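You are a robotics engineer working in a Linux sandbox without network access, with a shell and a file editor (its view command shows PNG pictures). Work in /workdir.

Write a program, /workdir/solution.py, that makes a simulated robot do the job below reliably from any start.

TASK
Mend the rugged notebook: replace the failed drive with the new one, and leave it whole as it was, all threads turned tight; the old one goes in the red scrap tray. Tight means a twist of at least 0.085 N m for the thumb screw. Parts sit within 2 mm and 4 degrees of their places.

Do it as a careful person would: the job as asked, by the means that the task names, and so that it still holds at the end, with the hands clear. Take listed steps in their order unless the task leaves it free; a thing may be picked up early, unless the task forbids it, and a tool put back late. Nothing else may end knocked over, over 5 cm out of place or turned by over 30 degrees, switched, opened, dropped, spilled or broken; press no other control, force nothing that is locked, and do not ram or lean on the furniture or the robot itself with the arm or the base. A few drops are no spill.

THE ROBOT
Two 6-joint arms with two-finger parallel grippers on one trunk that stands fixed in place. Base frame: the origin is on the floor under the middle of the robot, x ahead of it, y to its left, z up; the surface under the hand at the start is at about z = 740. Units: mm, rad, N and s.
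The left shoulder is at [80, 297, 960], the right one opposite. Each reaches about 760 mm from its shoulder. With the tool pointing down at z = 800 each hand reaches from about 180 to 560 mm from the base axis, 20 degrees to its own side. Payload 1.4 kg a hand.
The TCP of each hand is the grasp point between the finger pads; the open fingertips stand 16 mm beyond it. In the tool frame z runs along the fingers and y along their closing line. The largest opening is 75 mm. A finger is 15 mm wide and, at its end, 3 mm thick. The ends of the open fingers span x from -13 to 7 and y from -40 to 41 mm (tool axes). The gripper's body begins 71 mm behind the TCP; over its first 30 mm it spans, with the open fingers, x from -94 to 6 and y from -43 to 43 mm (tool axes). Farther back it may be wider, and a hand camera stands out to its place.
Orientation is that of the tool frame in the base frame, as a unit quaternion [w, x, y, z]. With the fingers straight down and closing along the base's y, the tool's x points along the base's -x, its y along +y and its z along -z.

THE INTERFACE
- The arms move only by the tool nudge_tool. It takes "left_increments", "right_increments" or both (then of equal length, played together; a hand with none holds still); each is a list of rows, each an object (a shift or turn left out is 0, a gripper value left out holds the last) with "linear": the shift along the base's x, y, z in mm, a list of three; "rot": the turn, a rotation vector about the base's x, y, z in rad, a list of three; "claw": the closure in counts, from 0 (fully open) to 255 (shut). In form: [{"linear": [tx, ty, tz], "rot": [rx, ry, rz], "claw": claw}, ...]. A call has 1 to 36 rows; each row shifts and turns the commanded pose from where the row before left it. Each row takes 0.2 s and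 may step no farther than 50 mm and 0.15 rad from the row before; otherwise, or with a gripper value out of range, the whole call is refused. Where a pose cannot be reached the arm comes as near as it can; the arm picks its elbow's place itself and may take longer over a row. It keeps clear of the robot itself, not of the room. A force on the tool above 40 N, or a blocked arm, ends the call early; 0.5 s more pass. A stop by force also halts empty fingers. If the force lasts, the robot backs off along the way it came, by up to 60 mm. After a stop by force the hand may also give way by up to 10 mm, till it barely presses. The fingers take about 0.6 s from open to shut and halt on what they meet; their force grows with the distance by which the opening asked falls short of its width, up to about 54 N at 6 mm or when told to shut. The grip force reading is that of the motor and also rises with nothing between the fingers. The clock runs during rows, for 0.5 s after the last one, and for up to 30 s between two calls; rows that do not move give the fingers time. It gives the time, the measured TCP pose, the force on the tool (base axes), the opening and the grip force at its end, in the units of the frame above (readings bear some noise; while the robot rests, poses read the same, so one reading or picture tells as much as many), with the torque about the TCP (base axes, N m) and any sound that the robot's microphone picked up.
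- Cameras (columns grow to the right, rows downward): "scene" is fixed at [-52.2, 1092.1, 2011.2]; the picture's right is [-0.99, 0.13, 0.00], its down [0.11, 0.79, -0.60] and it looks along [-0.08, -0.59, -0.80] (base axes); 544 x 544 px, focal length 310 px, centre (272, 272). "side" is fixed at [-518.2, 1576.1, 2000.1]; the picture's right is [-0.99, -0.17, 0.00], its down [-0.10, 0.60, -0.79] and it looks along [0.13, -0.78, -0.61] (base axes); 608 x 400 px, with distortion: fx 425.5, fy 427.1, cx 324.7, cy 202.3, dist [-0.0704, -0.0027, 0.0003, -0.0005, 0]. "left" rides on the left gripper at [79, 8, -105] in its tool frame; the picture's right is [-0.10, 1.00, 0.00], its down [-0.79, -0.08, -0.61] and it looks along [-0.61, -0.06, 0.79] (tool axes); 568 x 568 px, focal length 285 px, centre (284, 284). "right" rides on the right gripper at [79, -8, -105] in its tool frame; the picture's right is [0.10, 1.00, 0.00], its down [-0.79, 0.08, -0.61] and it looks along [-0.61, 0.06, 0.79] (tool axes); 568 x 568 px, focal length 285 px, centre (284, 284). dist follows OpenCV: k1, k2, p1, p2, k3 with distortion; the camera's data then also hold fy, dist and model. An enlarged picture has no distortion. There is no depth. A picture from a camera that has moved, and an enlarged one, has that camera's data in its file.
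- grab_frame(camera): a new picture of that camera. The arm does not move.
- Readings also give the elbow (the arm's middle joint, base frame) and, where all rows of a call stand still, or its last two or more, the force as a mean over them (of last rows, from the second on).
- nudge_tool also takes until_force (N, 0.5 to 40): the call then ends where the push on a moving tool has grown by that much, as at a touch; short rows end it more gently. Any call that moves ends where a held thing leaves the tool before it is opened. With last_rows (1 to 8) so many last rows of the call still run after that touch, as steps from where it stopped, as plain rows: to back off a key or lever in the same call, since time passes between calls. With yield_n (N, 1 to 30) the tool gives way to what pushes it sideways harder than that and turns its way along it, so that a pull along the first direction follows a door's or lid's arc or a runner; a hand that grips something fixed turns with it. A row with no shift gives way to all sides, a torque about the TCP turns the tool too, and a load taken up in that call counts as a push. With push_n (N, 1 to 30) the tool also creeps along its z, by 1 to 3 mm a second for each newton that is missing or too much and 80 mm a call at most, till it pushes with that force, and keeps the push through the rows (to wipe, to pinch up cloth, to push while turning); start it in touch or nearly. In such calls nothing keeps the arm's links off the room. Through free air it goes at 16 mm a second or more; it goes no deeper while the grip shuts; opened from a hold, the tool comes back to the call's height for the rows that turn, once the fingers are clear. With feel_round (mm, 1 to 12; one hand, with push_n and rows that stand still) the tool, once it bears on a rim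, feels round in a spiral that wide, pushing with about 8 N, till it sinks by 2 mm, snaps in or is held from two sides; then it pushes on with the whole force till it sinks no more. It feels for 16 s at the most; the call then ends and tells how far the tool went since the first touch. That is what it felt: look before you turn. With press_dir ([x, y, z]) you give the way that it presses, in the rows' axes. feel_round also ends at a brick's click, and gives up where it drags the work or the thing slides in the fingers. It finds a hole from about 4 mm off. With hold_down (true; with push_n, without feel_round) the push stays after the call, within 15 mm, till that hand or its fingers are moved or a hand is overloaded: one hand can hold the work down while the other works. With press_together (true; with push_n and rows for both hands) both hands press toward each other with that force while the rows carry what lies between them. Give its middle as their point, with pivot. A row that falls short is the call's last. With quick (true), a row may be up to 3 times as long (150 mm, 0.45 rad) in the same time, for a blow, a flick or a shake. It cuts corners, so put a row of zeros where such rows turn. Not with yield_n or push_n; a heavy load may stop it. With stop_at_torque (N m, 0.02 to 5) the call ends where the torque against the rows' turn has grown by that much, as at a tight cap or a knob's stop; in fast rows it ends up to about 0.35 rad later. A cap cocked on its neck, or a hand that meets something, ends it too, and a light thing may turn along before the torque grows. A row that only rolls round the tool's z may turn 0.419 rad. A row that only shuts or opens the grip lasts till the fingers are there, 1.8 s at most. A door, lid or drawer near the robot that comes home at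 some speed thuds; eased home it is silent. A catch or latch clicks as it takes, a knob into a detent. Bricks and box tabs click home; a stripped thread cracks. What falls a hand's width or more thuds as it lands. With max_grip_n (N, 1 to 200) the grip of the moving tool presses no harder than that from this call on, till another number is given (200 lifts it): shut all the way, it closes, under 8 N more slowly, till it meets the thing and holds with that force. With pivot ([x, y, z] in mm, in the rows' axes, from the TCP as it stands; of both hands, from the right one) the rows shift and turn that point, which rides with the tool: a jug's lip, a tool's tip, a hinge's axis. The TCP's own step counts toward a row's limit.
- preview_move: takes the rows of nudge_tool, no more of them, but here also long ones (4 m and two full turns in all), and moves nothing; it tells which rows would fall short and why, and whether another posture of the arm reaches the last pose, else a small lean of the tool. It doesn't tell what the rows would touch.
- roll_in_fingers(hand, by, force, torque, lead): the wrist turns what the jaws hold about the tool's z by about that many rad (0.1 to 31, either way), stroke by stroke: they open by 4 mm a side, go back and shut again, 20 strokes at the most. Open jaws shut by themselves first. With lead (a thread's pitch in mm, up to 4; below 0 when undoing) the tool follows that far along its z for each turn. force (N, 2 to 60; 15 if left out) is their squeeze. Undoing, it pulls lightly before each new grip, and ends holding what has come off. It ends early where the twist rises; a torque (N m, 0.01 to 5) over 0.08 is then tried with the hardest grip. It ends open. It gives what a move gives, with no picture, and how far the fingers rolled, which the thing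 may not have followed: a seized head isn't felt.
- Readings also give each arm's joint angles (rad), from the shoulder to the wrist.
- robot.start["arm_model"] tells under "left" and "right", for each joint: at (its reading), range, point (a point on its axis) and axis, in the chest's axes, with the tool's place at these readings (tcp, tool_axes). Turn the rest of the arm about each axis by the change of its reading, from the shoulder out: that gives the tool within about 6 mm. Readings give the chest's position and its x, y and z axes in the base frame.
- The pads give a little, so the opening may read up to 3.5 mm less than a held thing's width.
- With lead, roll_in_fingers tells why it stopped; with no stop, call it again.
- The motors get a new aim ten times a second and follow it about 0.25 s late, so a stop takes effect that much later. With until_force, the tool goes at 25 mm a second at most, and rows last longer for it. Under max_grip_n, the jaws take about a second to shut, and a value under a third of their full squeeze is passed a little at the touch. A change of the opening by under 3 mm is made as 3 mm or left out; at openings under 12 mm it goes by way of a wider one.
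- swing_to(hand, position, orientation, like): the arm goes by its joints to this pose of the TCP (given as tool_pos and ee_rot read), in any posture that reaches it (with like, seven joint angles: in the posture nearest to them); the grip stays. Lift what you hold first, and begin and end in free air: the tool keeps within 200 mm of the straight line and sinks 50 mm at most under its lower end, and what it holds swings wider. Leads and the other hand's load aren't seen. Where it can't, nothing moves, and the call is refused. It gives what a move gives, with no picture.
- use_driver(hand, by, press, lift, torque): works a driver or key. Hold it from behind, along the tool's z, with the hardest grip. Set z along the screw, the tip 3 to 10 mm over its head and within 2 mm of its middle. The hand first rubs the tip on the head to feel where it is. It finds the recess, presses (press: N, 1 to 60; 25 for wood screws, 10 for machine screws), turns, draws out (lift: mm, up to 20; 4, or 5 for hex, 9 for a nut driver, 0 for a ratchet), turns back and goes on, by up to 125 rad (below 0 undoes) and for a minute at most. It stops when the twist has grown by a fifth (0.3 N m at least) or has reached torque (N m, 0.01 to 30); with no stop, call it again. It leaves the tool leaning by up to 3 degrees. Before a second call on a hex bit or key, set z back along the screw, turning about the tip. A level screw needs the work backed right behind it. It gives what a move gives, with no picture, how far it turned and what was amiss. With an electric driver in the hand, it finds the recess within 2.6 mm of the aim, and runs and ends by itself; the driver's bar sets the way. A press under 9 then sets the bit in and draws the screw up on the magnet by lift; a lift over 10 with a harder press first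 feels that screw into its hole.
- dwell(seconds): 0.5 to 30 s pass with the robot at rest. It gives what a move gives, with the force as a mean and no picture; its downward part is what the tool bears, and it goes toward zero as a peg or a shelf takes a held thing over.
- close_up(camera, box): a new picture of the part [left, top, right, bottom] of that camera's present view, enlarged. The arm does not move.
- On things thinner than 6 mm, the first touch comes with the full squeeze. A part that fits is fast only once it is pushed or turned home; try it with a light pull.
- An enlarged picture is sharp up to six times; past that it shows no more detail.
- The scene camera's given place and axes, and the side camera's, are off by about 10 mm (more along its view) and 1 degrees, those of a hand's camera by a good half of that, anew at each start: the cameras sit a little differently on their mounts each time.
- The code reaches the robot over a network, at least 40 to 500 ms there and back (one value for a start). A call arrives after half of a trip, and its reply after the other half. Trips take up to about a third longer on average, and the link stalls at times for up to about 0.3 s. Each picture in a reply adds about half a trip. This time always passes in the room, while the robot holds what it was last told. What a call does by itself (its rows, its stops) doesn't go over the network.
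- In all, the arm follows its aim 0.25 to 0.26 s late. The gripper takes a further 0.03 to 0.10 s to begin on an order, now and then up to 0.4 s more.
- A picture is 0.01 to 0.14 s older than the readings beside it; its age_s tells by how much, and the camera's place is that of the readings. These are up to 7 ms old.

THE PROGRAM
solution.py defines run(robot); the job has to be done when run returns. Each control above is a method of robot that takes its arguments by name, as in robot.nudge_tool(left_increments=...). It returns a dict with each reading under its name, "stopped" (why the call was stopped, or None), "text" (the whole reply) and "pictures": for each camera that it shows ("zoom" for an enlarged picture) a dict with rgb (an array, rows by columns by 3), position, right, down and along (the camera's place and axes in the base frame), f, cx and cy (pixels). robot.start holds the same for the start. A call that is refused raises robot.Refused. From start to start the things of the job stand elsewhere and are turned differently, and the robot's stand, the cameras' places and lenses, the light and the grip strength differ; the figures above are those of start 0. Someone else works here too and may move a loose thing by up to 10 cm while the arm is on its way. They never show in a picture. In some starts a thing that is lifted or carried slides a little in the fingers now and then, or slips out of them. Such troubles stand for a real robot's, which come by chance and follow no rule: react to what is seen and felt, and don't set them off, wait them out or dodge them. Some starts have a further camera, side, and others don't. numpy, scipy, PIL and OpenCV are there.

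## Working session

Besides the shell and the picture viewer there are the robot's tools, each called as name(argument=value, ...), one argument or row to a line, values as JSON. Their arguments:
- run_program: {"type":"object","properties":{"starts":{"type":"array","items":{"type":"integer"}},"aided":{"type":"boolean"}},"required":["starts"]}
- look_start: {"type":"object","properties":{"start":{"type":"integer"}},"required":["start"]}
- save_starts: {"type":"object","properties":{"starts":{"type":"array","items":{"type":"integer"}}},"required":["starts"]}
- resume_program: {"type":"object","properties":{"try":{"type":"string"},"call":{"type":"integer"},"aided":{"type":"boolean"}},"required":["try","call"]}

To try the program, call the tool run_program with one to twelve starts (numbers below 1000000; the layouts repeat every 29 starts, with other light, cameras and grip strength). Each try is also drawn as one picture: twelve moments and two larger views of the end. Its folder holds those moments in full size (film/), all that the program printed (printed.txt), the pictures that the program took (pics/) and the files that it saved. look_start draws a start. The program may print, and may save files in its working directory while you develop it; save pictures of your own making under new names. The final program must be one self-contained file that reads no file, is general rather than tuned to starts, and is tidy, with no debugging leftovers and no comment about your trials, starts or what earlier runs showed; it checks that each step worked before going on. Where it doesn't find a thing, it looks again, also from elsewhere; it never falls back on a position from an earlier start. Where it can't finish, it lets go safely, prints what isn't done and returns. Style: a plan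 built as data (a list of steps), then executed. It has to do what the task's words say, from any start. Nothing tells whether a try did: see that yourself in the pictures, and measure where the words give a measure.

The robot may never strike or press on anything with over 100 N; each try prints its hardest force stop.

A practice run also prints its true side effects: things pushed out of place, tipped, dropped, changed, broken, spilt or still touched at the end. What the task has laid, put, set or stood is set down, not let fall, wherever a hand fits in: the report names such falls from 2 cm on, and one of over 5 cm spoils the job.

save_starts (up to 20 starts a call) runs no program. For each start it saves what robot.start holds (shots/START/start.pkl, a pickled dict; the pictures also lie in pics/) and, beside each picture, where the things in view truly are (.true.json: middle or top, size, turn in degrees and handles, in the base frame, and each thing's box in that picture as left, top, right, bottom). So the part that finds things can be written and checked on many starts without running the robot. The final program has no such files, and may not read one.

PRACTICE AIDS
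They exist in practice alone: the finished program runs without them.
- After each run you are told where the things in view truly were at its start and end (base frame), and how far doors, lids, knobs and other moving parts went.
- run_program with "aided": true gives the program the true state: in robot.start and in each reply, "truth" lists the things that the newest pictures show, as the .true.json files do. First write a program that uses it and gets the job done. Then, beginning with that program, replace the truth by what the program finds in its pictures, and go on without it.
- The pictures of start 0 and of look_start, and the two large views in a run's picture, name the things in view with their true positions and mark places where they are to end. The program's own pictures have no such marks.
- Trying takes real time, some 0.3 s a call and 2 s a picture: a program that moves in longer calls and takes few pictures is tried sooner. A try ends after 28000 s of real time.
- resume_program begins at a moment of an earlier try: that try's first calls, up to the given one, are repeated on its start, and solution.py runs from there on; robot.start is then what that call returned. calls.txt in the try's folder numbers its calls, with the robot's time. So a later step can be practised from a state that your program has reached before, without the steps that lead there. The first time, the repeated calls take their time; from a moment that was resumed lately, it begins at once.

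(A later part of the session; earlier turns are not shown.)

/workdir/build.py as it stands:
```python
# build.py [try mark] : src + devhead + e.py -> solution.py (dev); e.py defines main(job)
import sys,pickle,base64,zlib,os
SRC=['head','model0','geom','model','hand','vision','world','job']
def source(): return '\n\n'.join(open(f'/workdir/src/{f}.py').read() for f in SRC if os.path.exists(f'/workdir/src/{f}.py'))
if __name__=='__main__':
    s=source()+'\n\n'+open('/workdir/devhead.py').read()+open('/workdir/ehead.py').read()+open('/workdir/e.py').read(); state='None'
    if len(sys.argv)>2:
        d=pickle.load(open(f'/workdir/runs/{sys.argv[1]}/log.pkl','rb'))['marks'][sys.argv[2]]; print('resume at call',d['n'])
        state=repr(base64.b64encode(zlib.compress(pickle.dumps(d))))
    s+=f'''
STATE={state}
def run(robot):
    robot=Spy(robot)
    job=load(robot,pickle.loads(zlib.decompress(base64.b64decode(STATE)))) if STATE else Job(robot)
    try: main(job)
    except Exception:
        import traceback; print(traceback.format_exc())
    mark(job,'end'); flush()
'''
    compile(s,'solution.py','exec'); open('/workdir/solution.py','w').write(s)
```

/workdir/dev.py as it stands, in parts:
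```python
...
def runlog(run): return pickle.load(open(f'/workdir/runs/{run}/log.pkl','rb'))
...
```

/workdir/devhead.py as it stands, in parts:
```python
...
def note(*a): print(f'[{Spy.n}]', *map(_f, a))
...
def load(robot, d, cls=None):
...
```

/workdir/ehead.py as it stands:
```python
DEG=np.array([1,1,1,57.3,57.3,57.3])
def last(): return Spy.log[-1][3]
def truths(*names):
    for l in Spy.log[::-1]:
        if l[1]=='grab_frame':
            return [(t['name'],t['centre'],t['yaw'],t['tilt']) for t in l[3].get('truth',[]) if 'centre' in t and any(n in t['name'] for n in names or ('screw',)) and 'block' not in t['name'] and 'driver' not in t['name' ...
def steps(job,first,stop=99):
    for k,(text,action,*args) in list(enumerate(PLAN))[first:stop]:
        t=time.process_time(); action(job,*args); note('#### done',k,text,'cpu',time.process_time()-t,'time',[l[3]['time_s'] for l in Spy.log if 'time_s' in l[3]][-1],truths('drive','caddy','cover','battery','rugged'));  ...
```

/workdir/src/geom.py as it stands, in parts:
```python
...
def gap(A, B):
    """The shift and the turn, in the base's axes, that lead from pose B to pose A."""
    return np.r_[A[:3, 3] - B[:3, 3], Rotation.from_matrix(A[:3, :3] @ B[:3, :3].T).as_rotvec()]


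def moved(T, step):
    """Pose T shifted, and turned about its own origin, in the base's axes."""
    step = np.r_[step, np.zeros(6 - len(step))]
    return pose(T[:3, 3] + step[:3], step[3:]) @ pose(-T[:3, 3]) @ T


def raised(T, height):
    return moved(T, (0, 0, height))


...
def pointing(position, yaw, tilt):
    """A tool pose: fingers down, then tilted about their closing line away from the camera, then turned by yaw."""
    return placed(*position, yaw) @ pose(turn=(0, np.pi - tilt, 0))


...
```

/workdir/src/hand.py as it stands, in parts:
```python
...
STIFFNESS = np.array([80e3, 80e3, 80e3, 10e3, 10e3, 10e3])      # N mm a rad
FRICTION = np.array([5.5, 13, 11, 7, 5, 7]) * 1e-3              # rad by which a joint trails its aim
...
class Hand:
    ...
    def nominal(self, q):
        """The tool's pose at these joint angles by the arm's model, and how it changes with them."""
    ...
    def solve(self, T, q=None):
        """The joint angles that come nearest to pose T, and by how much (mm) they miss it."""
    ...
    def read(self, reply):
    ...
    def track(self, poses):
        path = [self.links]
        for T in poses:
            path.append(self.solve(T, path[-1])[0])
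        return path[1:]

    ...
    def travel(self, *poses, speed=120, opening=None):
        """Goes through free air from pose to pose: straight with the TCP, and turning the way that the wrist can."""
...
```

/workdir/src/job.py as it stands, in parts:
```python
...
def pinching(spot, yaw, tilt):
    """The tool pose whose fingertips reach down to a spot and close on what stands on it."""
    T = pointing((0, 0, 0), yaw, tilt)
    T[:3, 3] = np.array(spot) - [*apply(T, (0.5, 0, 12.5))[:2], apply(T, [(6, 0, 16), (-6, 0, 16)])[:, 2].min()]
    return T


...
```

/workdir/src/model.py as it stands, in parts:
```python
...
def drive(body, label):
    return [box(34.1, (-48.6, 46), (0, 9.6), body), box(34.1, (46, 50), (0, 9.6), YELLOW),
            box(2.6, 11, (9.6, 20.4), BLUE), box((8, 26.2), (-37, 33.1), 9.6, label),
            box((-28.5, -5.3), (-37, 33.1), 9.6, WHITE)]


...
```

```bash
cd /workdir && cat > lagview.py <<'EOF'
# lagview.py run first last [hand]: commanded minus measured joints (mrad)
exec(open('/workdir/dev.py').read())
run,a,b=sys.argv[1],int(sys.argv[2]),int(sys.argv[3]); name=sys.argv[4] if len(sys.argv)>4 else 'left'
L=runlog(run); n0=max(n for n in L['views'] if n<=a); job=load(None,L['views'][n0][1]); H=job.hands[name=='right']; aim=H.aim
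import copy; N=copy.copy(H); N.error=np.zeros(15); N.limits=np.array([[-9,9]]*6)
prev=H.motors
for n,k,kw,r in L['log']:
    if n<=n0 or n>b: continue
    if n in L['views']:
        h=L['views'][n][1]['hands'][name=='right']; print('   lag',h['lag'][0]*1e3,h['lag'][1]*1e3,'aimerr',gap(h['aim'],aim)[:3])
    if name+'_increments' not in kw: continue
    qs=[]
    for row in kw[name+'_increments']:
        aim=moved(aim,np.r_[row.get('linear',[0]*3),row.get('rot',[0]*3)]); qs.append(N.solve(aim,qs[-1] if qs else H.motors)[0])
    H.read(r); qs=np.array(qs)
    if n>=a: print(n,len(qs),'cmd-meas',np.round((qs[-1]-H.motors)*1e3).astype(int),'moved',np.round((H.motors-prev)*1e3).astype(int),'cmd j2 range',np.round((np.array([qs[:,1].min(),qs[:,1].max()])-H.motors[1])*1e3).astype(int),'j3',np.round((np.array([qs[:,2].min(),qs[:,2].max()])-H.motors[2])*1e3).astype(int),H.force)
    prev=H.motors
EOF
python lagview.py 028_start1 100 146
```

```text
100 15 cmd-meas [  8  29 -34  22   6 -10] moved [ 375  231 -421  183    7   10] cmd j2 range [-250   29] j3 [-68 399] [-2.55  1.33  0.95]
101 7 cmd-meas [ -3  34 -56  37  -4 -10] moved [-6 11 -2  0 -5 -2] cmd j2 range [18 34] j3 [-56 -30] [-5.42  2.11 -0.34]
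   lag [  3.03   9.65 -26.21  17.88   0.81  -0.16] [ 5.21 20.51 10.59  6.04  5.71  8.7 ] aimerr [0. 0. 0.]
103 35 cmd-meas [ -1 -18  -8   5 -10  -6] moved [   -8    19   -47    31  -487 -3003] cmd j2 range [-18 436] j3 [-493   -1] [ 5.16 -2.94 -0.34]
   lag [  3.58   6.16 -23.88  16.27  -0.66   0.72] [ 4.89 21.99 11.72  6.86  6.45  8.26] aimerr [-0. -0.  0.]
105 3 cmd-meas [  2   5 -29  17  -8   1] moved [  2   1   5 -13 -16   1] cmd j2 range [5 5] j3 [-29 -29] [ 1.47 -0.88  0.56]
106 8 cmd-meas [ 10  11  15 -11   9   2] moved [  6  27  34 -52   7  13] cmd j2 range [-21  11] j3 [-63  15] [ 3.9 -1.   4.6]
107 26 cmd-meas [  1  15 -34  24  11   7] moved [  -9  -19   36  -30  490 2986] cmd j2 range [-102   31] j3 [-34 160] [-5.1  2.2 -1.6]
108 26 cmd-meas [  9  19 -33  25  -3  -8] moved [   10     1    -9     6  -493 -2995] cmd j2 range [-107   19] j3 [-33 164] [-3.7  3.   1.2]
109 27 cmd-meas [  2  20 -38  26   8   9] moved [ -12   -5   11   -6  497 2993] cmd j2 range [-98  24] j3 [-45 157] [-9.1  3.6  0. ]
110 26 cmd-meas [  7   8 -12   9  -4  -4] moved [   13    16   -34    24  -494 -2997] cmd j2 range [-118    8] j3 [-12 186] [-10.1   4.7  -0.6]
111 26 cmd-meas [  1  13 -25  20   6  15] moved [ -12  -18   33  -24  496 2992] cmd j2 range [-101   26] j3 [-45 163] [-5.9  1.7 -0.5]
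112 26 cmd-meas [  8  11 -13  10  -6 -12] moved [   10     6   -20    17  -493 -2981] cmd j2 range [-111   11] j3 [-13 178] [-4.7  2.7  0. ]
113 27 cmd-meas [  0  29 -46  33  13  10] moved [  -9  -21   45  -32  486 2984] cmd j2 range [-85  32] j3 [-58 139] [-8.1  4.7 -0.4]
114 26 cmd-meas [  9  19 -32  20  -6  -5] moved [    8    14   -22    20  -487 -2995] cmd j2 range [-103   19] j3 [-32 156] [-6.4  3.7  0.5]
115 27 cmd-meas [  0  24 -41  29  13  12] moved [  -9   -3    6  -11  487 2994] cmd j2 range [-94  24] j3 [-41 151] [-5.4  2.3 -0.8]
116 26 cmd-meas [  5  12 -18  14  -6 -10] moved [   13    16   -31    22  -487 -2987] cmd j2 range [-114   12] j3 [-18 177] [-8.5  4.8 -0.6]
117 26 cmd-meas [ -2  28 -50  40   4  11] moved [ -12  -25   45  -33  496 2988] cmd j2 range [-88  37] j3 [-62 139] [ 1.5 -0.6  0.2]
118 27 cmd-meas [  5  20 -32  19  -3 -11] moved [   10    12   -26    28  -499 -2988] cmd j2 range [-104   20] j3 [-32 160] [-6.   2.8 -0.4]
119 26 cmd-meas [  0  26 -43  31   5   8] moved [ -12   -5   12  -16  499 2990] cmd j2 range [-93  26] j3 [-43 150] [ 0.9 -1.6 -0.5]
120 26 cmd-meas [  4  21 -39  27  -3 -13] moved [   12     9   -12    11  -497 -2990] cmd j2 range [-106   21] j3 [-39 157] [-4.5  3.7  0.1]
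121 26 cmd-meas [ -3  21 -41  29   3   5] moved [  -9   -2    3   -3  499 2992] cmd j2 range [-100   24] j3 [-42 156] [-5.5  1.9 -0.8]
122 27 cmd-meas [  5  23 -43  31  -5 -12] moved [    8     3    -7     5  -496 -2995] cmd j2 range [-106   23] j3 [-43 158] [-4.1  2.9 -0.7]
123 27 cmd-meas [ -3  31 -61  45   6   7] moved [  -8  -12   21  -15  493 2993] cmd j2 range [-91  34] j3 [-63 140] [-3.3  1.1 -0.3]
124 27 cmd-meas [  6  16 -26  20  -4 -14] moved [    7    20   -43    32  -496 -2991] cmd j2 range [-114   16] j3 [-26 177] [-8.8  4.   0. ]
125 27 cmd-meas [ -3  22 -41  30  10   5] moved [  -7  -17   31  -19  492 2993] cmd j2 range [-97  32] j3 [-57 154] [-5.8  3.   0.3]
126 27 cmd-meas [  5  28 -50  34  -6 -11] moved [    8    -2     0     2  -489 -2997] cmd j2 range [-98  28] j3 [-50 148] [-2.   1.1  0. ]
127 27 cmd-meas [ -4  28 -45  29   8   5] moved [  -6    5   -9    5  491 2997] cmd j2 range [-97  28] j3 [-45 158] [-5.9  2.5  2.1]
128 27 cmd-meas [  4  34 -60  44  -7 -12] moved [    8    -2     7    -8  -491 -2995] cmd j2 range [-98  34] j3 [-60 146] [-4.2  1.5 -0.1]
129 26 cmd-meas [ -2  23 -41  31   5   3] moved [ -11   13  -22   16  494 2997] cmd j2 range [-106   23] j3 [-41 167] [ 4.4 -2.3  2.7]
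130 26 cmd-meas [  5  32 -63  43  -7 -14] moved [    8    -4    14    -5  -495 -2995] cmd j2 range [-105   32] j3 [-63 148] [-5.   2.6  0.1]
131 27 cmd-meas [ -3  39 -75  51  10   5] moved [  -6  -12   15  -12  490 2993] cmd j2 range [-90  44] j3 [-78 134] [-1.6  1.3 -0.5]
132 27 cmd-meas [  5  34 -65  40  -5 -13] moved [    8     9   -17    17  -492 -2995] cmd j2 range [-103   34] j3 [-65 146] [-4.4  2.8 -0.6]
133 27 cmd-meas [  0  30 -62  43  10  21] moved [ -11    0    1   -8  492 2979] cmd j2 range [-99  33] j3 [-66 147] [-4.2  3.8 -0.8]
134 26 cmd-meas [  3  23 -49  35  -7 -15] moved [   13    11   -21    15  -490 -2976] cmd j2 range [-114   23] j3 [-49 162] [ 1.5 -1.1  0. ]
135 26 cmd-meas [ -2  31 -72  53  17  15] moved [ -11  -21   38  -26  483 2981] cmd j2 range [-93  44] j3 [-87 132] [-5.2  3.  -1.7]
136 26 cmd-meas [  2  33 -65  47 -10 -21] moved [   11     3   -15    13  -480 -2977] cmd j2 range [-99  33] j3 [-65 141] [-4.3  3.7  0. ]
137 26 cmd-meas [ -1  35 -67  47  14  20] moved [ -12    0    3   -2  482 2971] cmd j2 range [-93  35] j3 [-68 141] [-6.6  3.  -0.1]
138 26 cmd-meas [  3  39 -76  48  -8 -15] moved [   10     1     1     6  -487 -2982] cmd j2 range [-97  39] j3 [-76 135] [-4.8  2.1 -0.5]
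139 27 cmd-meas [ -4  45 -71  57  11   6] moved [  -7   -5   -4  -14  490 2997] cmd j2 range [-87  45] j3 [-72 138] [-3.8  1.9  1.8]
140 27 cmd-meas [  2  30 -43  35   2 -11] moved [    8    20   -36    29  -499 -2998] cmd j2 range [-110   30] j3 [-43 168] [-6.7  4.2  0. ]
141 4 cmd-meas [  1  14 -76  57   7   3] moved [ -2 -52   0  37  14   8] cmd j2 range [14 30] j3 [-76 -58] [ 4.2 -1.3 -0.7]
142 7 cmd-meas [ -1  42 -74  48  -6  -5] moved [  0  22 -15  16  -1   0] cmd j2 range [-8 42] j3 [-74 -56] [-5.24  2.81 -0.24]
   lag [ -0.47  23.88 -45.37  32.45   1.93  -4.62] [ 3.07 15.55 22.   14.    5.61  8.28] aimerr [0. 0. 0.]
144 36 cmd-meas [  4   9 -66  41   9   4] moved [  -1    8   31  -17  494 2999] cmd j2 range [  9 458] j3 [-572  -66] [ 7.43 -3.4  -0.28]
   lag [  0.13  24.25 -58.96  38.41   2.48  -4.41] [ 3.39 15.37 14.3  10.56  5.92  8.4 ] aimerr [ 0. -0.  0.]
```

```bash
cd /workdir && python - <<'EOF'
exec(open('/workdir/dev.py').read())
import copy
# commanded (exact IK) vs measured elbow over all runs with logs
out=[]
for run in ['028_start1','022_start1','023_start1','024_start1','025_start1','021_start1']:
    L=runlog(run)
    if not L.get('views'): continue
    for hi,name in enumerate(('left','right')):
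        ns=sorted(L['views']); n0=ns[0]; job=load(None,L['views'][n0][1]); H=job.hands[hi]; aim=H.aim
        N=copy.copy(H); N.error=np.zeros(15); N.limits=np.array([[-9,9],[-9,9],[0.02,9],[-9,9],[-9,9],[-9,9]])
        for n,k,kw,r in L['log']:
            if n in L['views']: aim=L['views'][n][1]['hands'][hi]['aim']
            if n<=n0 or name+'_increments' not in kw or k!='nudge_tool': continue
            for row in kw[name+'_increments']: aim=moved(aim,np.r_[row.get('linear',[0]*3),row.get('rot',[0]*3)])
            H.read(r); q,m=N.solve(aim,H.motors)
            if not r['stopped'] and norm(H.force)<11: out.append([H.motors[2],*(q-H.motors)[1:4]*1e3,m,*gap(aim,H.read_pose)[:3]])
out=np.array(out)
for lo,hi in zip([0,.3,.4,.5,.6,.7,.8,1,1.2,1.5,2],[.3,.4,.5,.6,.7,.8,1,1.2,1.5,2,3]):
    w=(out[:,0]>=lo)&(out[:,0]<hi)
    if w.any(): print(lo,hi,w.sum(),'mean',out[w].mean(0),'sd',out[w].std(0))
L=runlog('028_start1')
print([ (l[0],l[3]['left_joint angles'][3]) for l in L['log'] if l[1]=='nudge_tool' and l[0] in (55,56,61,62,63,100,101,107,108,139,140,141,142,144)])
EOF
```

```text
0.8 1 42 mean [  0.92  23.68 -45.2   31.65   0.     1.2   -1.33  -0.1 ] sd [ 0.02 11.33 20.57 14.8   0.    2.02  2.49  3.97]
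1 1.2 2 mean [  1.11 -37.93  -4.07  10.37   0.     3.1   -1.21  19.16] sd [0.08 5.17 1.91 0.52 0.   0.5  1.79 1.83]
1.2 1.5 199 mean [ 1.34 -9.92 -9.36 19.14  0.   -0.16 -0.71  6.6 ] sd [ 0.05 28.67 23.39 16.84  0.    2.48  3.15  9.08]
1.5 2 91 mean [  1.6  -10.74 -20.47  34.     0.     1.05   0.73   8.81] sd [ 0.09 16.8  11.75 16.1   0.    2.32  2.55  6.37]
2 3 43 mean [  2.25 -24.75  10.64   9.     0.    -2.02   2.32   3.61] sd [ 0.16 48.65 27.32 52.22  0.   11.85  5.91 15.82]
[(56, 1.309), (61, 1.353), (62, 1.353), (63, 1.356), (100, 0.904), (101, 0.902), (107, 0.93), (108, 0.922), (139, 0.922), (140, 0.885), (141, 0.885), (142, 0.871), (144, 0.902)]
```

```bash
cd /workdir && cat > lagview.py <<'EOF'
# lagview.py run first last [hand]: commanded minus measured joints (mrad)
exec(open('/workdir/dev.py').read())
run,a,b=sys.argv[1],int(sys.argv[2]),int(sys.argv[3]); name=sys.argv[4] if len(sys.argv)>4 else 'left'
L=runlog(run); n0=max([n for n in L['views'] if n<=a] or [min(L['views'])]); job=load(None,L['views'][n0][1]); H=job.hands[name=='right']; aim=H.aim
import copy; N=copy.copy(H); N.error=np.zeros(15); N.limits=np.array([[-9,9]]*6)
prev=H.motors; I=lambda v: ' '.join(f'{x:4.0f}' for x in v)
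for n,k,kw,r in L['log']:
    if n<=n0 or n>b: continue
    if n in L['views']: aim=L['views'][n][1]['hands'][name=='right']['aim']
    if name+'_increments' not in kw: continue
    for row in kw[name+'_increments']: aim=moved(aim,np.r_[row.get('linear',[0]*3),row.get('rot',[0]*3)])
    H.read(r); q=N.solve(aim,H.motors)[0]; J=H.nominal(H.motors)[1]
    tau=-J.T@np.r_[H.force,H.torque*1e3]/STIFFNESS
    if n>=a: print(n,'cmd-meas',I((q-H.motors)*1e3),'| by force',I(tau*1e3),'| moved',I(np.clip((H.motors-prev)*1e3,-99,99)),'| drift',gap(aim,H.nominal(H.motors+tau)[0])*[1,1,1,1e3,1e3,1e3]//.1/10)
    prev=H.motors
EOF
python lagview.py 028_start1 26 146 | awk 'NR<26 || NR%4==0'
```

```text
26 cmd-meas    5    8  -11   -5   -4   -4 | by force    2   -6  -16  -88  -11  -17 | moved   99    1   99  -99  -99  -99 | drift [-21.4   9.4  -7.6  46.6  92.3  10.2]
28 cmd-meas    4   10   11   -8    4    2 | by force    0    6    4   -5    2   -5 | moved   -3   69   76  -99    3    2 | drift [-2.7  0.2 -2.6  5.5  6.9  2.9]
30 cmd-meas   -2    9    7   -3   -1    4 | by force    3    7    8   18   -9    4 | moved    3   10    5   -6   -0   -0 | drift [  5.8   0.6  -0.5  -0.8 -21.3   5.3]
31 cmd-meas    3   10   11   -9   -1    3 | by force    3   11    7    2  -11   -4 | moved   -2   38   34  -71    0    1 | drift [ 1.5  1.  -0.5  5.7 -9.4  7.3]
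32 cmd-meas   -1   11   10   -4   -2    4 | by force    2   13   11   26  -11    6 | moved    4   -0    1   -5    1   -1 | drift [  8.6  -1.2   0.9  -5.7 -34.7   1.7]
39 cmd-meas    3  -28  -22    9   -1    4 | by force    2  -19  -15    0   -6    5 | moved   -2  -99  -99   99    0   -0 | drift [ 1.   0.2  4.1  2.4 -8.1 -0.6]
43 cmd-meas   -2   -6   -0   -4    3   11 | by force   -1   -4    0   15    3    2 | moved  -99   99   99  -99   99   99 | drift [  4.8   1.1   0.8   3.5 -20.    9. ]
45 cmd-meas    3   -8    5  -11    0    3 | by force    2   -6    0   20  -11    4 | moved   16   59    9  -83    8    0 | drift [  5.1   3.2  -0.1  18.8 -23.4   0.4]
47 cmd-meas   -3    4    6   -7   -4    5 | by force   -6   11   11   27    9   -0 | moved  -10   20   16  -40   -7   -2 | drift [ 12.1   0.6   3.5   1.2 -48.   -0.1]
48 cmd-meas   -6    5    7   -8   -4    5 | by force    1    1    0    0   -2    3 | moved    2   -1   -0    1   -0    0 | drift [-1.9  1.3 -2.5 -2.4  1.2  8.1]
49 cmd-meas   -1  -22   -5    7   -4    2 | by force    1  -11   -5    8   -7    2 | moved    2  -68  -44   96    0    2 | drift [ 1.   1.7  3.5  6.1 -9.7  2.8]
50 cmd-meas   -1  -18  -10    7   -3    4 | by force   -0   -8   -5    9    2    5 | moved    1  -59  -35   95   -1    0 | drift [  3.6   0.6   4.4   1.3 -17.7  -1.6]
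52 cmd-meas    1  -18   -6    4   -3    4 | by force    1   -9  -10  -25   -3    1 | moved   -0   -7   -8   15    0   -0 | drift [-7.  -2.5  1.2 -8.5 22.5  2.8]
53 cmd-meas    7   12   -3    2    9   11 | by force    2    6    8   35   -7   -2 | moved   99   99  -99   99   99   99 | drift [ 11.1  -0.5  -0.4  12.4 -41.6   7.5]
54 cmd-meas    4   16  -14    5    7    3 | by force    4   -8  -18 -107  -13   21 | moved    5    8  -15   17   10   -0 | drift [-32.3   7.1 -14.2  36.2 142.4 -15.4]
56 cmd-meas   -3  -23   14   -5   -7   -6 | by force   -1    4   15  103    0   16 | moved   -3    3   13  -31  -99  -99 | drift [  31.5   -3.3   10.9  -21.9 -141.3  -18.7]
58 cmd-meas    0   -6   -4    2   -7    2 | by force   -1   -5  -11  -61    1  -11 | moved    0    1    4   14  -10    0 | drift [-18.1  -0.5  -2.   -2.   72.3  10.5]
59 cmd-meas   -1   -5   -0   -1   -8   -5 | by force    1    0    2    8   -2   -4 | moved    2   -0   -0  -16    0   -1 | drift [  3.4  -0.5   2.8  -7.4 -15.7   0.2]
60 cmd-meas    1   -5   -0    8   -5    2 | by force    1    1    5   38   -4    5 | moved    0    0   -0    4   -4    1 | drift [  9.8  -1.2   3.7  -5.6 -41.4  -2.9]
61 cmd-meas    4   11   12  -10    9    7 | by force    2    5    3    2   -1    2 | moved    3   20   42  -64    5    6 | drift [-1.   0.7 -4.3  9.7  2.1  2.5]
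62 cmd-meas    0   14  -14    7    6    8 | by force    1   -5  -16 -107    0   21 | moved    1   -0   -1   -1   99   99 | drift [-31.9   4.7 -11.8  21.5 136.7 -11.1]
63 cmd-meas    0   10  -11   10  -11  -11 | by force   -2  -12  -27 -164    6  -31 | moved   -0    1    3   -7  -99  -99 | drift [-51.9   1.3 -19.5   3.3 217.2  15.3]
64 cmd-meas    3   12  -16   12    3   16 | by force    4   -9  -17  -85   -5   17 | moved   -3   -1   -2    3   99   99 | drift [-27.2   4.8 -11.8  21.1 118.8   1. ]
65 cmd-meas    0    4    3    0  -11   -8 | by force   -6   -7  -19 -118   18  -23 | moved   -0    5  -13    9  -99  -99 | drift [-39.1  -4.2 -13.6 -14.7 157.1   5.4]
66 cmd-meas    2   10   -7    6    3   14 | by force    2   -8  -16  -92   -1   18 | moved   -2   -7   12   -5   99   99 | drift [-29.7   3.6 -12.2  16.1 124.6  -3.2]
69 cmd-meas   -0    4   -3    5  -11  -13 | by force   -3   -9  -18 -103    5  -21 | moved    0    6   -8    7  -99  -99 | drift [-34.1  -0.9 -12.   -3.8 139.4   3.8]
73 cmd-meas    4   12  -11    7  -10   -9 | by force    2  -10  -19 -108  -10  -21 | moved    6   -4    5   -1  -99  -99 | drift [-34.7   2.5 -14.5  14.2 147.7   9.4]
77 cmd-meas   -3    9  -10    7   -8  -11 | by force   -4   -7  -16  -90   12  -20 | moved   -6   -1   -1    6  -99  -99 | drift [-29.1  -1.5 -11.   -8.8 123.9   5.6]
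81 cmd-meas    0    5   -4    8  -13  -16 | by force    5    3   -4  -40  -12  -10 | moved   -0    3   -3   -2  -99  -99 | drift [-11.7   2.9  -1.5   4.1  48.4  -1.9]
85 cmd-meas    4    4   -1    7   -7  -11 | by force    0    5    7   34   -2    2 | moved    6    7  -16   13  -99  -99 | drift [  9.6  -3.7   2.4  -9.1 -38.7 -16.7]
89 cmd-meas    2    6   -6    7  -10   -8 | by force   -8   -4  -15  -99   22  -16 | moved   -2   -2    6   -3  -99  -99 | drift [-31.7  -7.6  -8.9 -20.9 129.8  -5.9]
93 cmd-meas    6    4   -7   10   -3   -6 | by force    1   -9  -21 -124   -6  -21 | moved    1    6   -2   -1  -99  -99 | drift [-40.1   2.5 -13.2  18.7 165.1  10.1]
99 cmd-meas    8  -20  -23   23    2    3 | by force    0   -8   -3   15    1   -3 | moved   -4   -5   -0    9   -2   -1 | drift [  5.4  -4.   10.1  -1.7 -25.2  -1.8]
105 cmd-meas    2    5  -29   17   -8    1 | by force   -1    6    7   38    0    6 | moved    2    1    5  -13  -16    1 | drift [ 12.1  -9.1   9.2 -33.5 -48.8  -8.1]
109 cmd-meas    2   20  -38   26    8    9 | by force   -6  -17  -34 -229   13   42 | moved  -12   -5   11   -6   99   99 | drift [-62.6  24.7 -29.2 130.4 265.7 -40.9]
113 cmd-meas   -0   29  -46   33   13   10 | by force    3  -20  -35 -227  -13   45 | moved   -9  -21   45  -32   99   99 | drift [-58.   35.6 -33.3 163.8 258.9 -25.1]
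117 cmd-meas   -2   28  -50   40    4   11 | by force   -0    4    6   38    4    3 | moved  -12  -25   45  -33   99   99 | drift [ 11.1  -4.8   2.6 -13.7 -28.6   8.7]
121 cmd-meas   -3   21  -41   29    3    5 | by force   -6  -16  -23 -140    7   32 | moved   -9   -2    3   -3   99   99 | drift [-39.1  16.6 -18.4  84.6 173.5 -29.1]
125 cmd-meas   -3   22  -41   30   10    5 | by force   -0  -10  -22 -155   -5   32 | moved   -7  -17   31  -19   99   99 | drift [-38.9  23.5 -16.3 106.4 173.6 -21.5]
129 cmd-meas   -2   23  -41   31    5    3 | by force   -1   25   26  119    7  -21 | moved  -11   13  -22   16   99   99 | drift [  37.7  -18.4   14.8  -72.1 -145.5   24.7]
133 cmd-meas    0   30  -62   43   10   21 | by force    8  -14  -21 -125  -24   36 | moved  -11    0    1   -8   99   99 | drift [-28.6  25.2 -15.7 109.4 141.   -2.9]
137 cmd-meas   -1   35  -67   47   14   20 | by force   -3  -13  -25 -171    4   42 | moved  -12   -0    3   -2   99   99 | drift [-43.9  21.9 -19.9 111.6 199.5 -22.2]
141 cmd-meas    1   14  -76   57    7    3 | by force    4    2   12  107   -8   22 | moved   -2  -52    0   37   14    8 | drift [  32.6  -11.7   16.1  -45.4 -123.5  -14.8]
```

```bash
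cd /workdir && cat > e.py <<'EOF'
import copy
def main(job):
    H=job.left; N=copy.copy(H); N.error=np.zeros(15); N.limits=np.array([[-9,9]]*6)
    H.adapt=lambda *a: None
    H.lag=np.array([0*FRICTION,FRICTION])
    I=lambda v: ' '.join(f'{x:4.0f}' for x in v)
    def show(t): note(t,'j3',H.motors[2],I((N.solve(H.aim,H.motors)[0]-H.motors)*1e3),gap(H.aim,H.read_pose)*[1,1,1,1e3,1e3,1e3])
    def base():
        for z in (880,900,880):
            H.travel(pointing((400,250,z),0,.25)); show('bent')
    H.travel(raised(H.pose,50)); base()
    G=lambda yaw: job.notebook.at@pinching((76,-88,90),yaw,.25)
    H.travel(G(-1.96)); show('far')
    for k in range(3): H.drive([],still=5); show(' still')
    for k in range(5):
        H.drive(H.track(G(y) for y in np.linspace(-1.96,1.04,23)[1:]),still=1); show('ccw')
        H.drive(H.track(G(y) for y in np.linspace(1.04,-1.96,23)[1:]),still=1); show('cw')
    for k in range(2): H.drive([],still=5); show(' still')
    base()
    H.travel(G(-1.96)); show('far')
    for k in range(4):
        H.drive(H.track(G(y) for y in np.linspace(-1.96,1.04,23)[1:]),still=4); show('ccw4')
        H.drive(H.track(G(y) for y in np.linspace(1.04,-1.96,23)[1:]),still=4); show('cw4')
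    base()
    del H.adapt
EOF
python build.py 028_start1 end
```

```text
resume at call 145
```

resume_program(
  try="028_start1",
  call=145,
)

```text
start 1: the program ran to its end; ended at 768 s after 35 calls; force stops 0; side effects: none; picture: runs/029_start1/film.png
truly, at the start (base frame, mm): service cover middle [461.0, 165.0, 789.0], turned -90.0 degrees; drive middle [290.0, -130.0, 750.0], turned -110.0 degrees; clip-in battery middle [373.0, 165.0, 782.0], turned -90.0 degrees; thumb screw middle [511.0, 253.0, 786.0], turned -90.0 degrees; thumb screw middle [511.0, 77.0, 786.0], turned -90.0 degrees; red scrap tray top [548.0, -148.0, 744.0], turned -107.0 degrees; rugged notebook middle [435.0, 165.0, 771.0], turned -90.0 degrees; screw block middle [410.0, -100.0, 748.0], turned -90.0 degrees; steel thumb nut middle [281.0, -365.0, 757.0], turned 90.0 degrees; cooler clip middle [329.0, -365.0, 762.0], turned -90.0 degrees; red scrap tray middle [548.0, -148.0, 752.0], turned -107.0 degrees; notebook leaflet middle [678.0, 206.0, 873.0], turned -90.0 degrees; cooler clip middle [329.0, -410.0, 762.0], turned -90.0 degrees
truly, at the end (base frame, mm): service cover middle [461.0, 166.0, 789.0], turned -90.0 degrees; drive middle [290.0, -130.0, 750.0], turned -110.0 degrees; clip-in battery middle [391.0, 410.0, 754.0], turned 0.0 degrees; thumb screw middle [502.0, 83.0, 793.0], turned 31.0 degrees; red scrap tray top [548.0, -148.0, 744.0], turned -107.0 degrees; rugged notebook middle [435.0, 165.0, 771.0], turned -90.0 degrees; cooler clip middle [329.0, -410.0, 762.0], turned -90.0 degrees; steel thumb nut middle [281.0, -411.0, 757.0], turned 90.0 degrees; steel thumb nut middle [281.0, -457.0, 757.0], turned 90.0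 degrees; beeper middle [329.0, -455.0, 754.0], turned -90.0 degrees; cooler clip middle [329.0, -365.0, 762.0], turned -90.0 degrees; steel thumb nut middle [281.0, -365.0, 757.0], turned 90.0 degrees; parts block middle [305.0, -435.0, 746.0], turned -90.0 degrees; steel thumb nut middle [281.0, -503.0, 757.0], turned 90.0 degrees; notebook leaflet middle [678.0, 206.0, 873.0], turned -90.0 degrees; processor pad middle [300.0, -585.0, 746.0], turned -90.0 degrees
.23 -16.53]
[153]  still j3 0.89    6   34  -65   37   -8   -9 [  1.77  -5.63   0.27  -4.6    7.23 -16.53]
[154] ccw j3 0.87   -4   48  -98   67    5    1 [ 3.79  1.22  1.78 10.28 13.45  5.5 ]
[155] cw j3 0.89   -4   31  -64   45   -6  -11 [ 2.44 -0.09  1.07  0.47 12.34 -7.9 ]
[156] ccw j3 0.87   -4   46  -91   58    7    6 [ 4.89  1.12  0.98 11.31  6.9   9.43]
[157] cw j3 0.89   -6   35  -73   51   -5  -14 [ 3.34  0.51  1.67 -0.06  9.59 -7.52]
[158] ccw j3 0.85   -5   34  -75   53    5    5 [3.69 1.92 2.68 9.6  5.89 9.22]
[159] cw j3 0.89   -6   32  -66   43   -3  -12 [ 3.94  0.61  1.07  1.27  8.12 -5.72]
[160] ccw j3 0.87   -1   43  -93   65    4    5 [ 3.09 -0.18  2.58  8.57 12.44  5.3 ]
[161] cw j3 0.90   -6   36  -76   57   -3  -18 [  3.14   1.01   2.07   2.06  13.08 -10.87]
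[162] ccw j3 0.85   -4   36  -78   55    1    3 [ 2.89  0.92  2.18  5.05 10.1   7.61]
[163] cw j3 0.89   -3   31  -69   48    1  -11 [ 3.14  0.11  2.67  5.13  5.94 -5.61]
[164]  still j3 0.89   -2   31  -69   48    1  -11 [ 3.14  0.01  2.57  5.13  5.94 -5.61]
[165]  still j3 0.89   -2   31  -69   48    1  -11 [ 3.14  0.01  2.57  5.13  5.94 -5.61]
[166] bent j3 1.93   -2  -13  -22   21    6   11 [  3.6    0.61   9.43   2.76 -16.08  13.6 ]
[167] bent j3 1.87    8  -14  -36   31    8    6 [  4.37  -2.37  13.39   2.72 -19.98   1.02]
[168] bent j3 1.93    8   12  -23   24    6   -9 [  0.52  -1.29   1.46  10.63  12.04 -14.79]
[169] far j3 0.89    6   31  -69   48   -7  -11 [  0.77  -4.93   2.57  -4.05   9.97 -16.91]
[170] ccw4 j3 0.84   -4   31  -70   54    5    6 [ 2.09  2.22  2.48 10.99 11.33  9.83]
[171] cw4 j3 0.89   -2   31  -69   48   -3  -12 [  2.74  -0.69   2.37   2.64   8.68 -10.33]
[172] ccw4 j3 0.85   -3   33  -75   54    2    1 [2.49 0.92 2.88 6.16 8.7  4.79]
[173] cw4 j3 0.89   -3   31  -72   53   -1  -12 [ 2.74  0.31  3.37  2.86  8.85 -8.69]
[174] ccw4 j3 0.85   -3   31  -72   55   -0    6 [ 1.79  0.92  3.28  5.55 12.73  9.63]
[175] cw4 j3 0.89   -1   29  -69   53   -1   -7 [ 1.84 -0.29  3.37  4.55 10.34 -6.15]
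[176] ccw4 j3 0.84   -3   26  -61   46   -2    5 [ 1.59  0.62  2.68  2.33 10.8   7.5 ]
[177] cw4 j3 0.88   -3   22  -57   48    0  -12 [ 1.64  1.11  3.87  7.25  9.43 -8.96]
[178] bent j3 1.93   -3  -14  -25   29    5    7 [  2.9    1.21  10.33   1.02 -10.16  11.28]
[179] bent j3 1.88    9  -10  -47   46    2   -1 [  3.33  -3.38  14.5    0.2  -11.46  -9.15]
[180] bent j3 1.93    9    8  -23   26   -0   -7 [  0.32  -2.91   2.68   2.1   10.86 -16.75]
[180] == mark end
```

```bash
cd /workdir; cat runs/029_start1/printed.txt | cut -c1-200 | head -20
```

```text
[147] bent j3 1.93   -3  -12  -19   16   -8   -5 [  3.39  -0.76   8.45 -10.37 -14.65  -5.84]
[148] bent j3 1.87    6   -3  -41   26   -3    6 [  6.23  -3.84  11.43  -8.67 -18.06  -2.24]
[149] bent j3 1.93    2   16  -23   17    5   -7 [ 2.14  0.08  0.26  8.33  9.85 -7.55]
[150] far j3 0.89    6   34  -65   37   -8   -9 [  1.77  -5.63   0.27  -4.6    7.23 -16.53]
[151]  still j3 0.89    6   34  -65   37   -8   -9 [  1.77  -5.63   0.27  -4.6    7.23 -16.53]
[152]  still j3 0.89    6   34  -65   37   -8   -9 [  1.77  -5.63   0.27  -4.6    7.23 -16.53]
[153]  still j3 0.89    6   34  -65   37   -8   -9 [  1.77  -5.63   0.27  -4.6    7.23 -16.53]
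[154] ccw j3 0.87   -4   48  -98   67    5    1 [ 3.79  1.22  1.78 10.28 13.45  5.5 ]
[155] cw j3 0.89   -4   31  -64   45   -6  -11 [ 2.44 -0.09  1.07  0.47 12.34 -7.9 ]
[156] ccw j3 0.87   -4   46  -91   58    7    6 [ 4.89  1.12  0.98 11.31  6.9   9.43]
[157] cw j3 0.89   -6   35  -73   51   -5  -14 [ 3.34  0.51  1.67 -0.06  9.59 -7.52]
[158] ccw j3 0.85   -5   34  -75   53    5    5 [3.69 1.92 2.68 9.6  5.89 9.22]
[159] cw j3 0.89   -6   32  -66   43   -3  -12 [ 3.94  0.61  1.07  1.27  8.12 -5.72]
[160] ccw j3 0.87   -1   43  -93   65    4    5 [ 3.09 -0.18  2.58  8.57 12.44  5.3 ]
[161] cw j3 0.90   -6   36  -76   57   -3  -18 [  3.14   1.01   2.07   2.06  13.08 -10.87]
[162] ccw j3 0.85   -4   36  -78   55    1    3 [ 2.89  0.92  2.18  5.05 10.1   7.61]
[163] cw j3 0.89   -3   31  -69   48    1  -11 [ 3.14  0.11  2.67  5.13  5.94 -5.61]
[164]  still j3 0.89   -2   31  -69   48    1  -11 [ 3.14  0.01  2.57  5.13  5.94 -5.61]
[165]  still j3 0.89   -2   31  -69   48    1  -11 [ 3.14  0.01  2.57  5.13  5.94 -5.61]
[166] bent j3 1.93   -2  -13  -22   21    6   11 [  3.6    0.61   9.43   2.76 -16.08  13.6 ]
```

```bash
cd /workdir && for d in runs/007_* runs/009_* runs/02[1-9]*; do echo $d $(stat -c %y $d/solution.py | cut -c12-19) $(stat -c %y $d/film.png | cut -c12-19) $(ls -l --time-style=+%H:%M:%S $d/pics | awk '{print $6}' | sort | sed -n '2p;$p' | tr '\n' ' ') $(tail -1 $d/calls.txt | cut -c1-60); done
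```

```text
runs/007_start0 12:20:30 00:00:00 00:00:00 00:00:00 16 23.5 s nudge_tool
runs/007_start1 12:20:04 00:00:00 00:00:00 00:00:00 16 17.6 s nudge_tool
runs/007_start10 12:20:04 00:00:00 00:00:00 00:00:00 16 22.1 s nudge_tool
runs/007_start13 12:20:29 00:00:00 00:00:00 00:00:00 16 17.3 s nudge_tool
runs/007_start19 12:20:04 00:00:00 00:00:00 00:00:00 16 18.5 s nudge_tool
runs/007_start2 12:20:30 00:00:00 00:00:00 00:00:00 16 17.6 s nudge_tool
runs/007_start26 12:20:30 00:00:00 00:00:00 00:00:00 16 19.0 s nudge_tool
runs/007_start4 12:20:02 00:00:00 00:00:00 00:00:00 16 19.7 s nudge_tool
runs/009_start0 12:26:18 00:00:00 00:00:00 00:00:00 58 86.8 s grab_frame
runs/009_start1 12:26:18 00:00:00 00:00:00 00:00:00 58 63.7 s grab_frame
runs/009_start19 12:26:18 00:00:00 00:00:00 00:00:00 58 70.6 s grab_frame
runs/021_start1 14:46:50 00:00:00 00:00:00 00:00:00 267 591.8 s grab_frame
runs/022_start1 14:56:39 00:00:00 00:00:00 00:00:00 321 670.3 s close_up
runs/023_start1 15:10:32 00:00:00 00:00:00 00:00:00 492 1080.5 s grab_frame
runs/024_start1 15:21:28 00:00:00 00:00:00 00:00:00 491 1080.2 s grab_frame
runs/025_start1 15:31:08 00:00:00 00:00:00 00:00:00 552 1046.1 s preview_move
runs/026_start1 15:38:35 00:00:00 00:00:00 00:00:00 490 988.0 s preview_move
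runs/027_start1 18:19:40 00:00:00 00:00:00 00:00:00 40 85.6 s nudge_tool
runs/028_start1 18:24:41 00:00:00 00:00:00 00:00:00 145 617.0 s grab_frame
runs/029_start1 18:41:42 00:00:00 00:00:00 00:00:00 180 767.9 s nudge_tool
```

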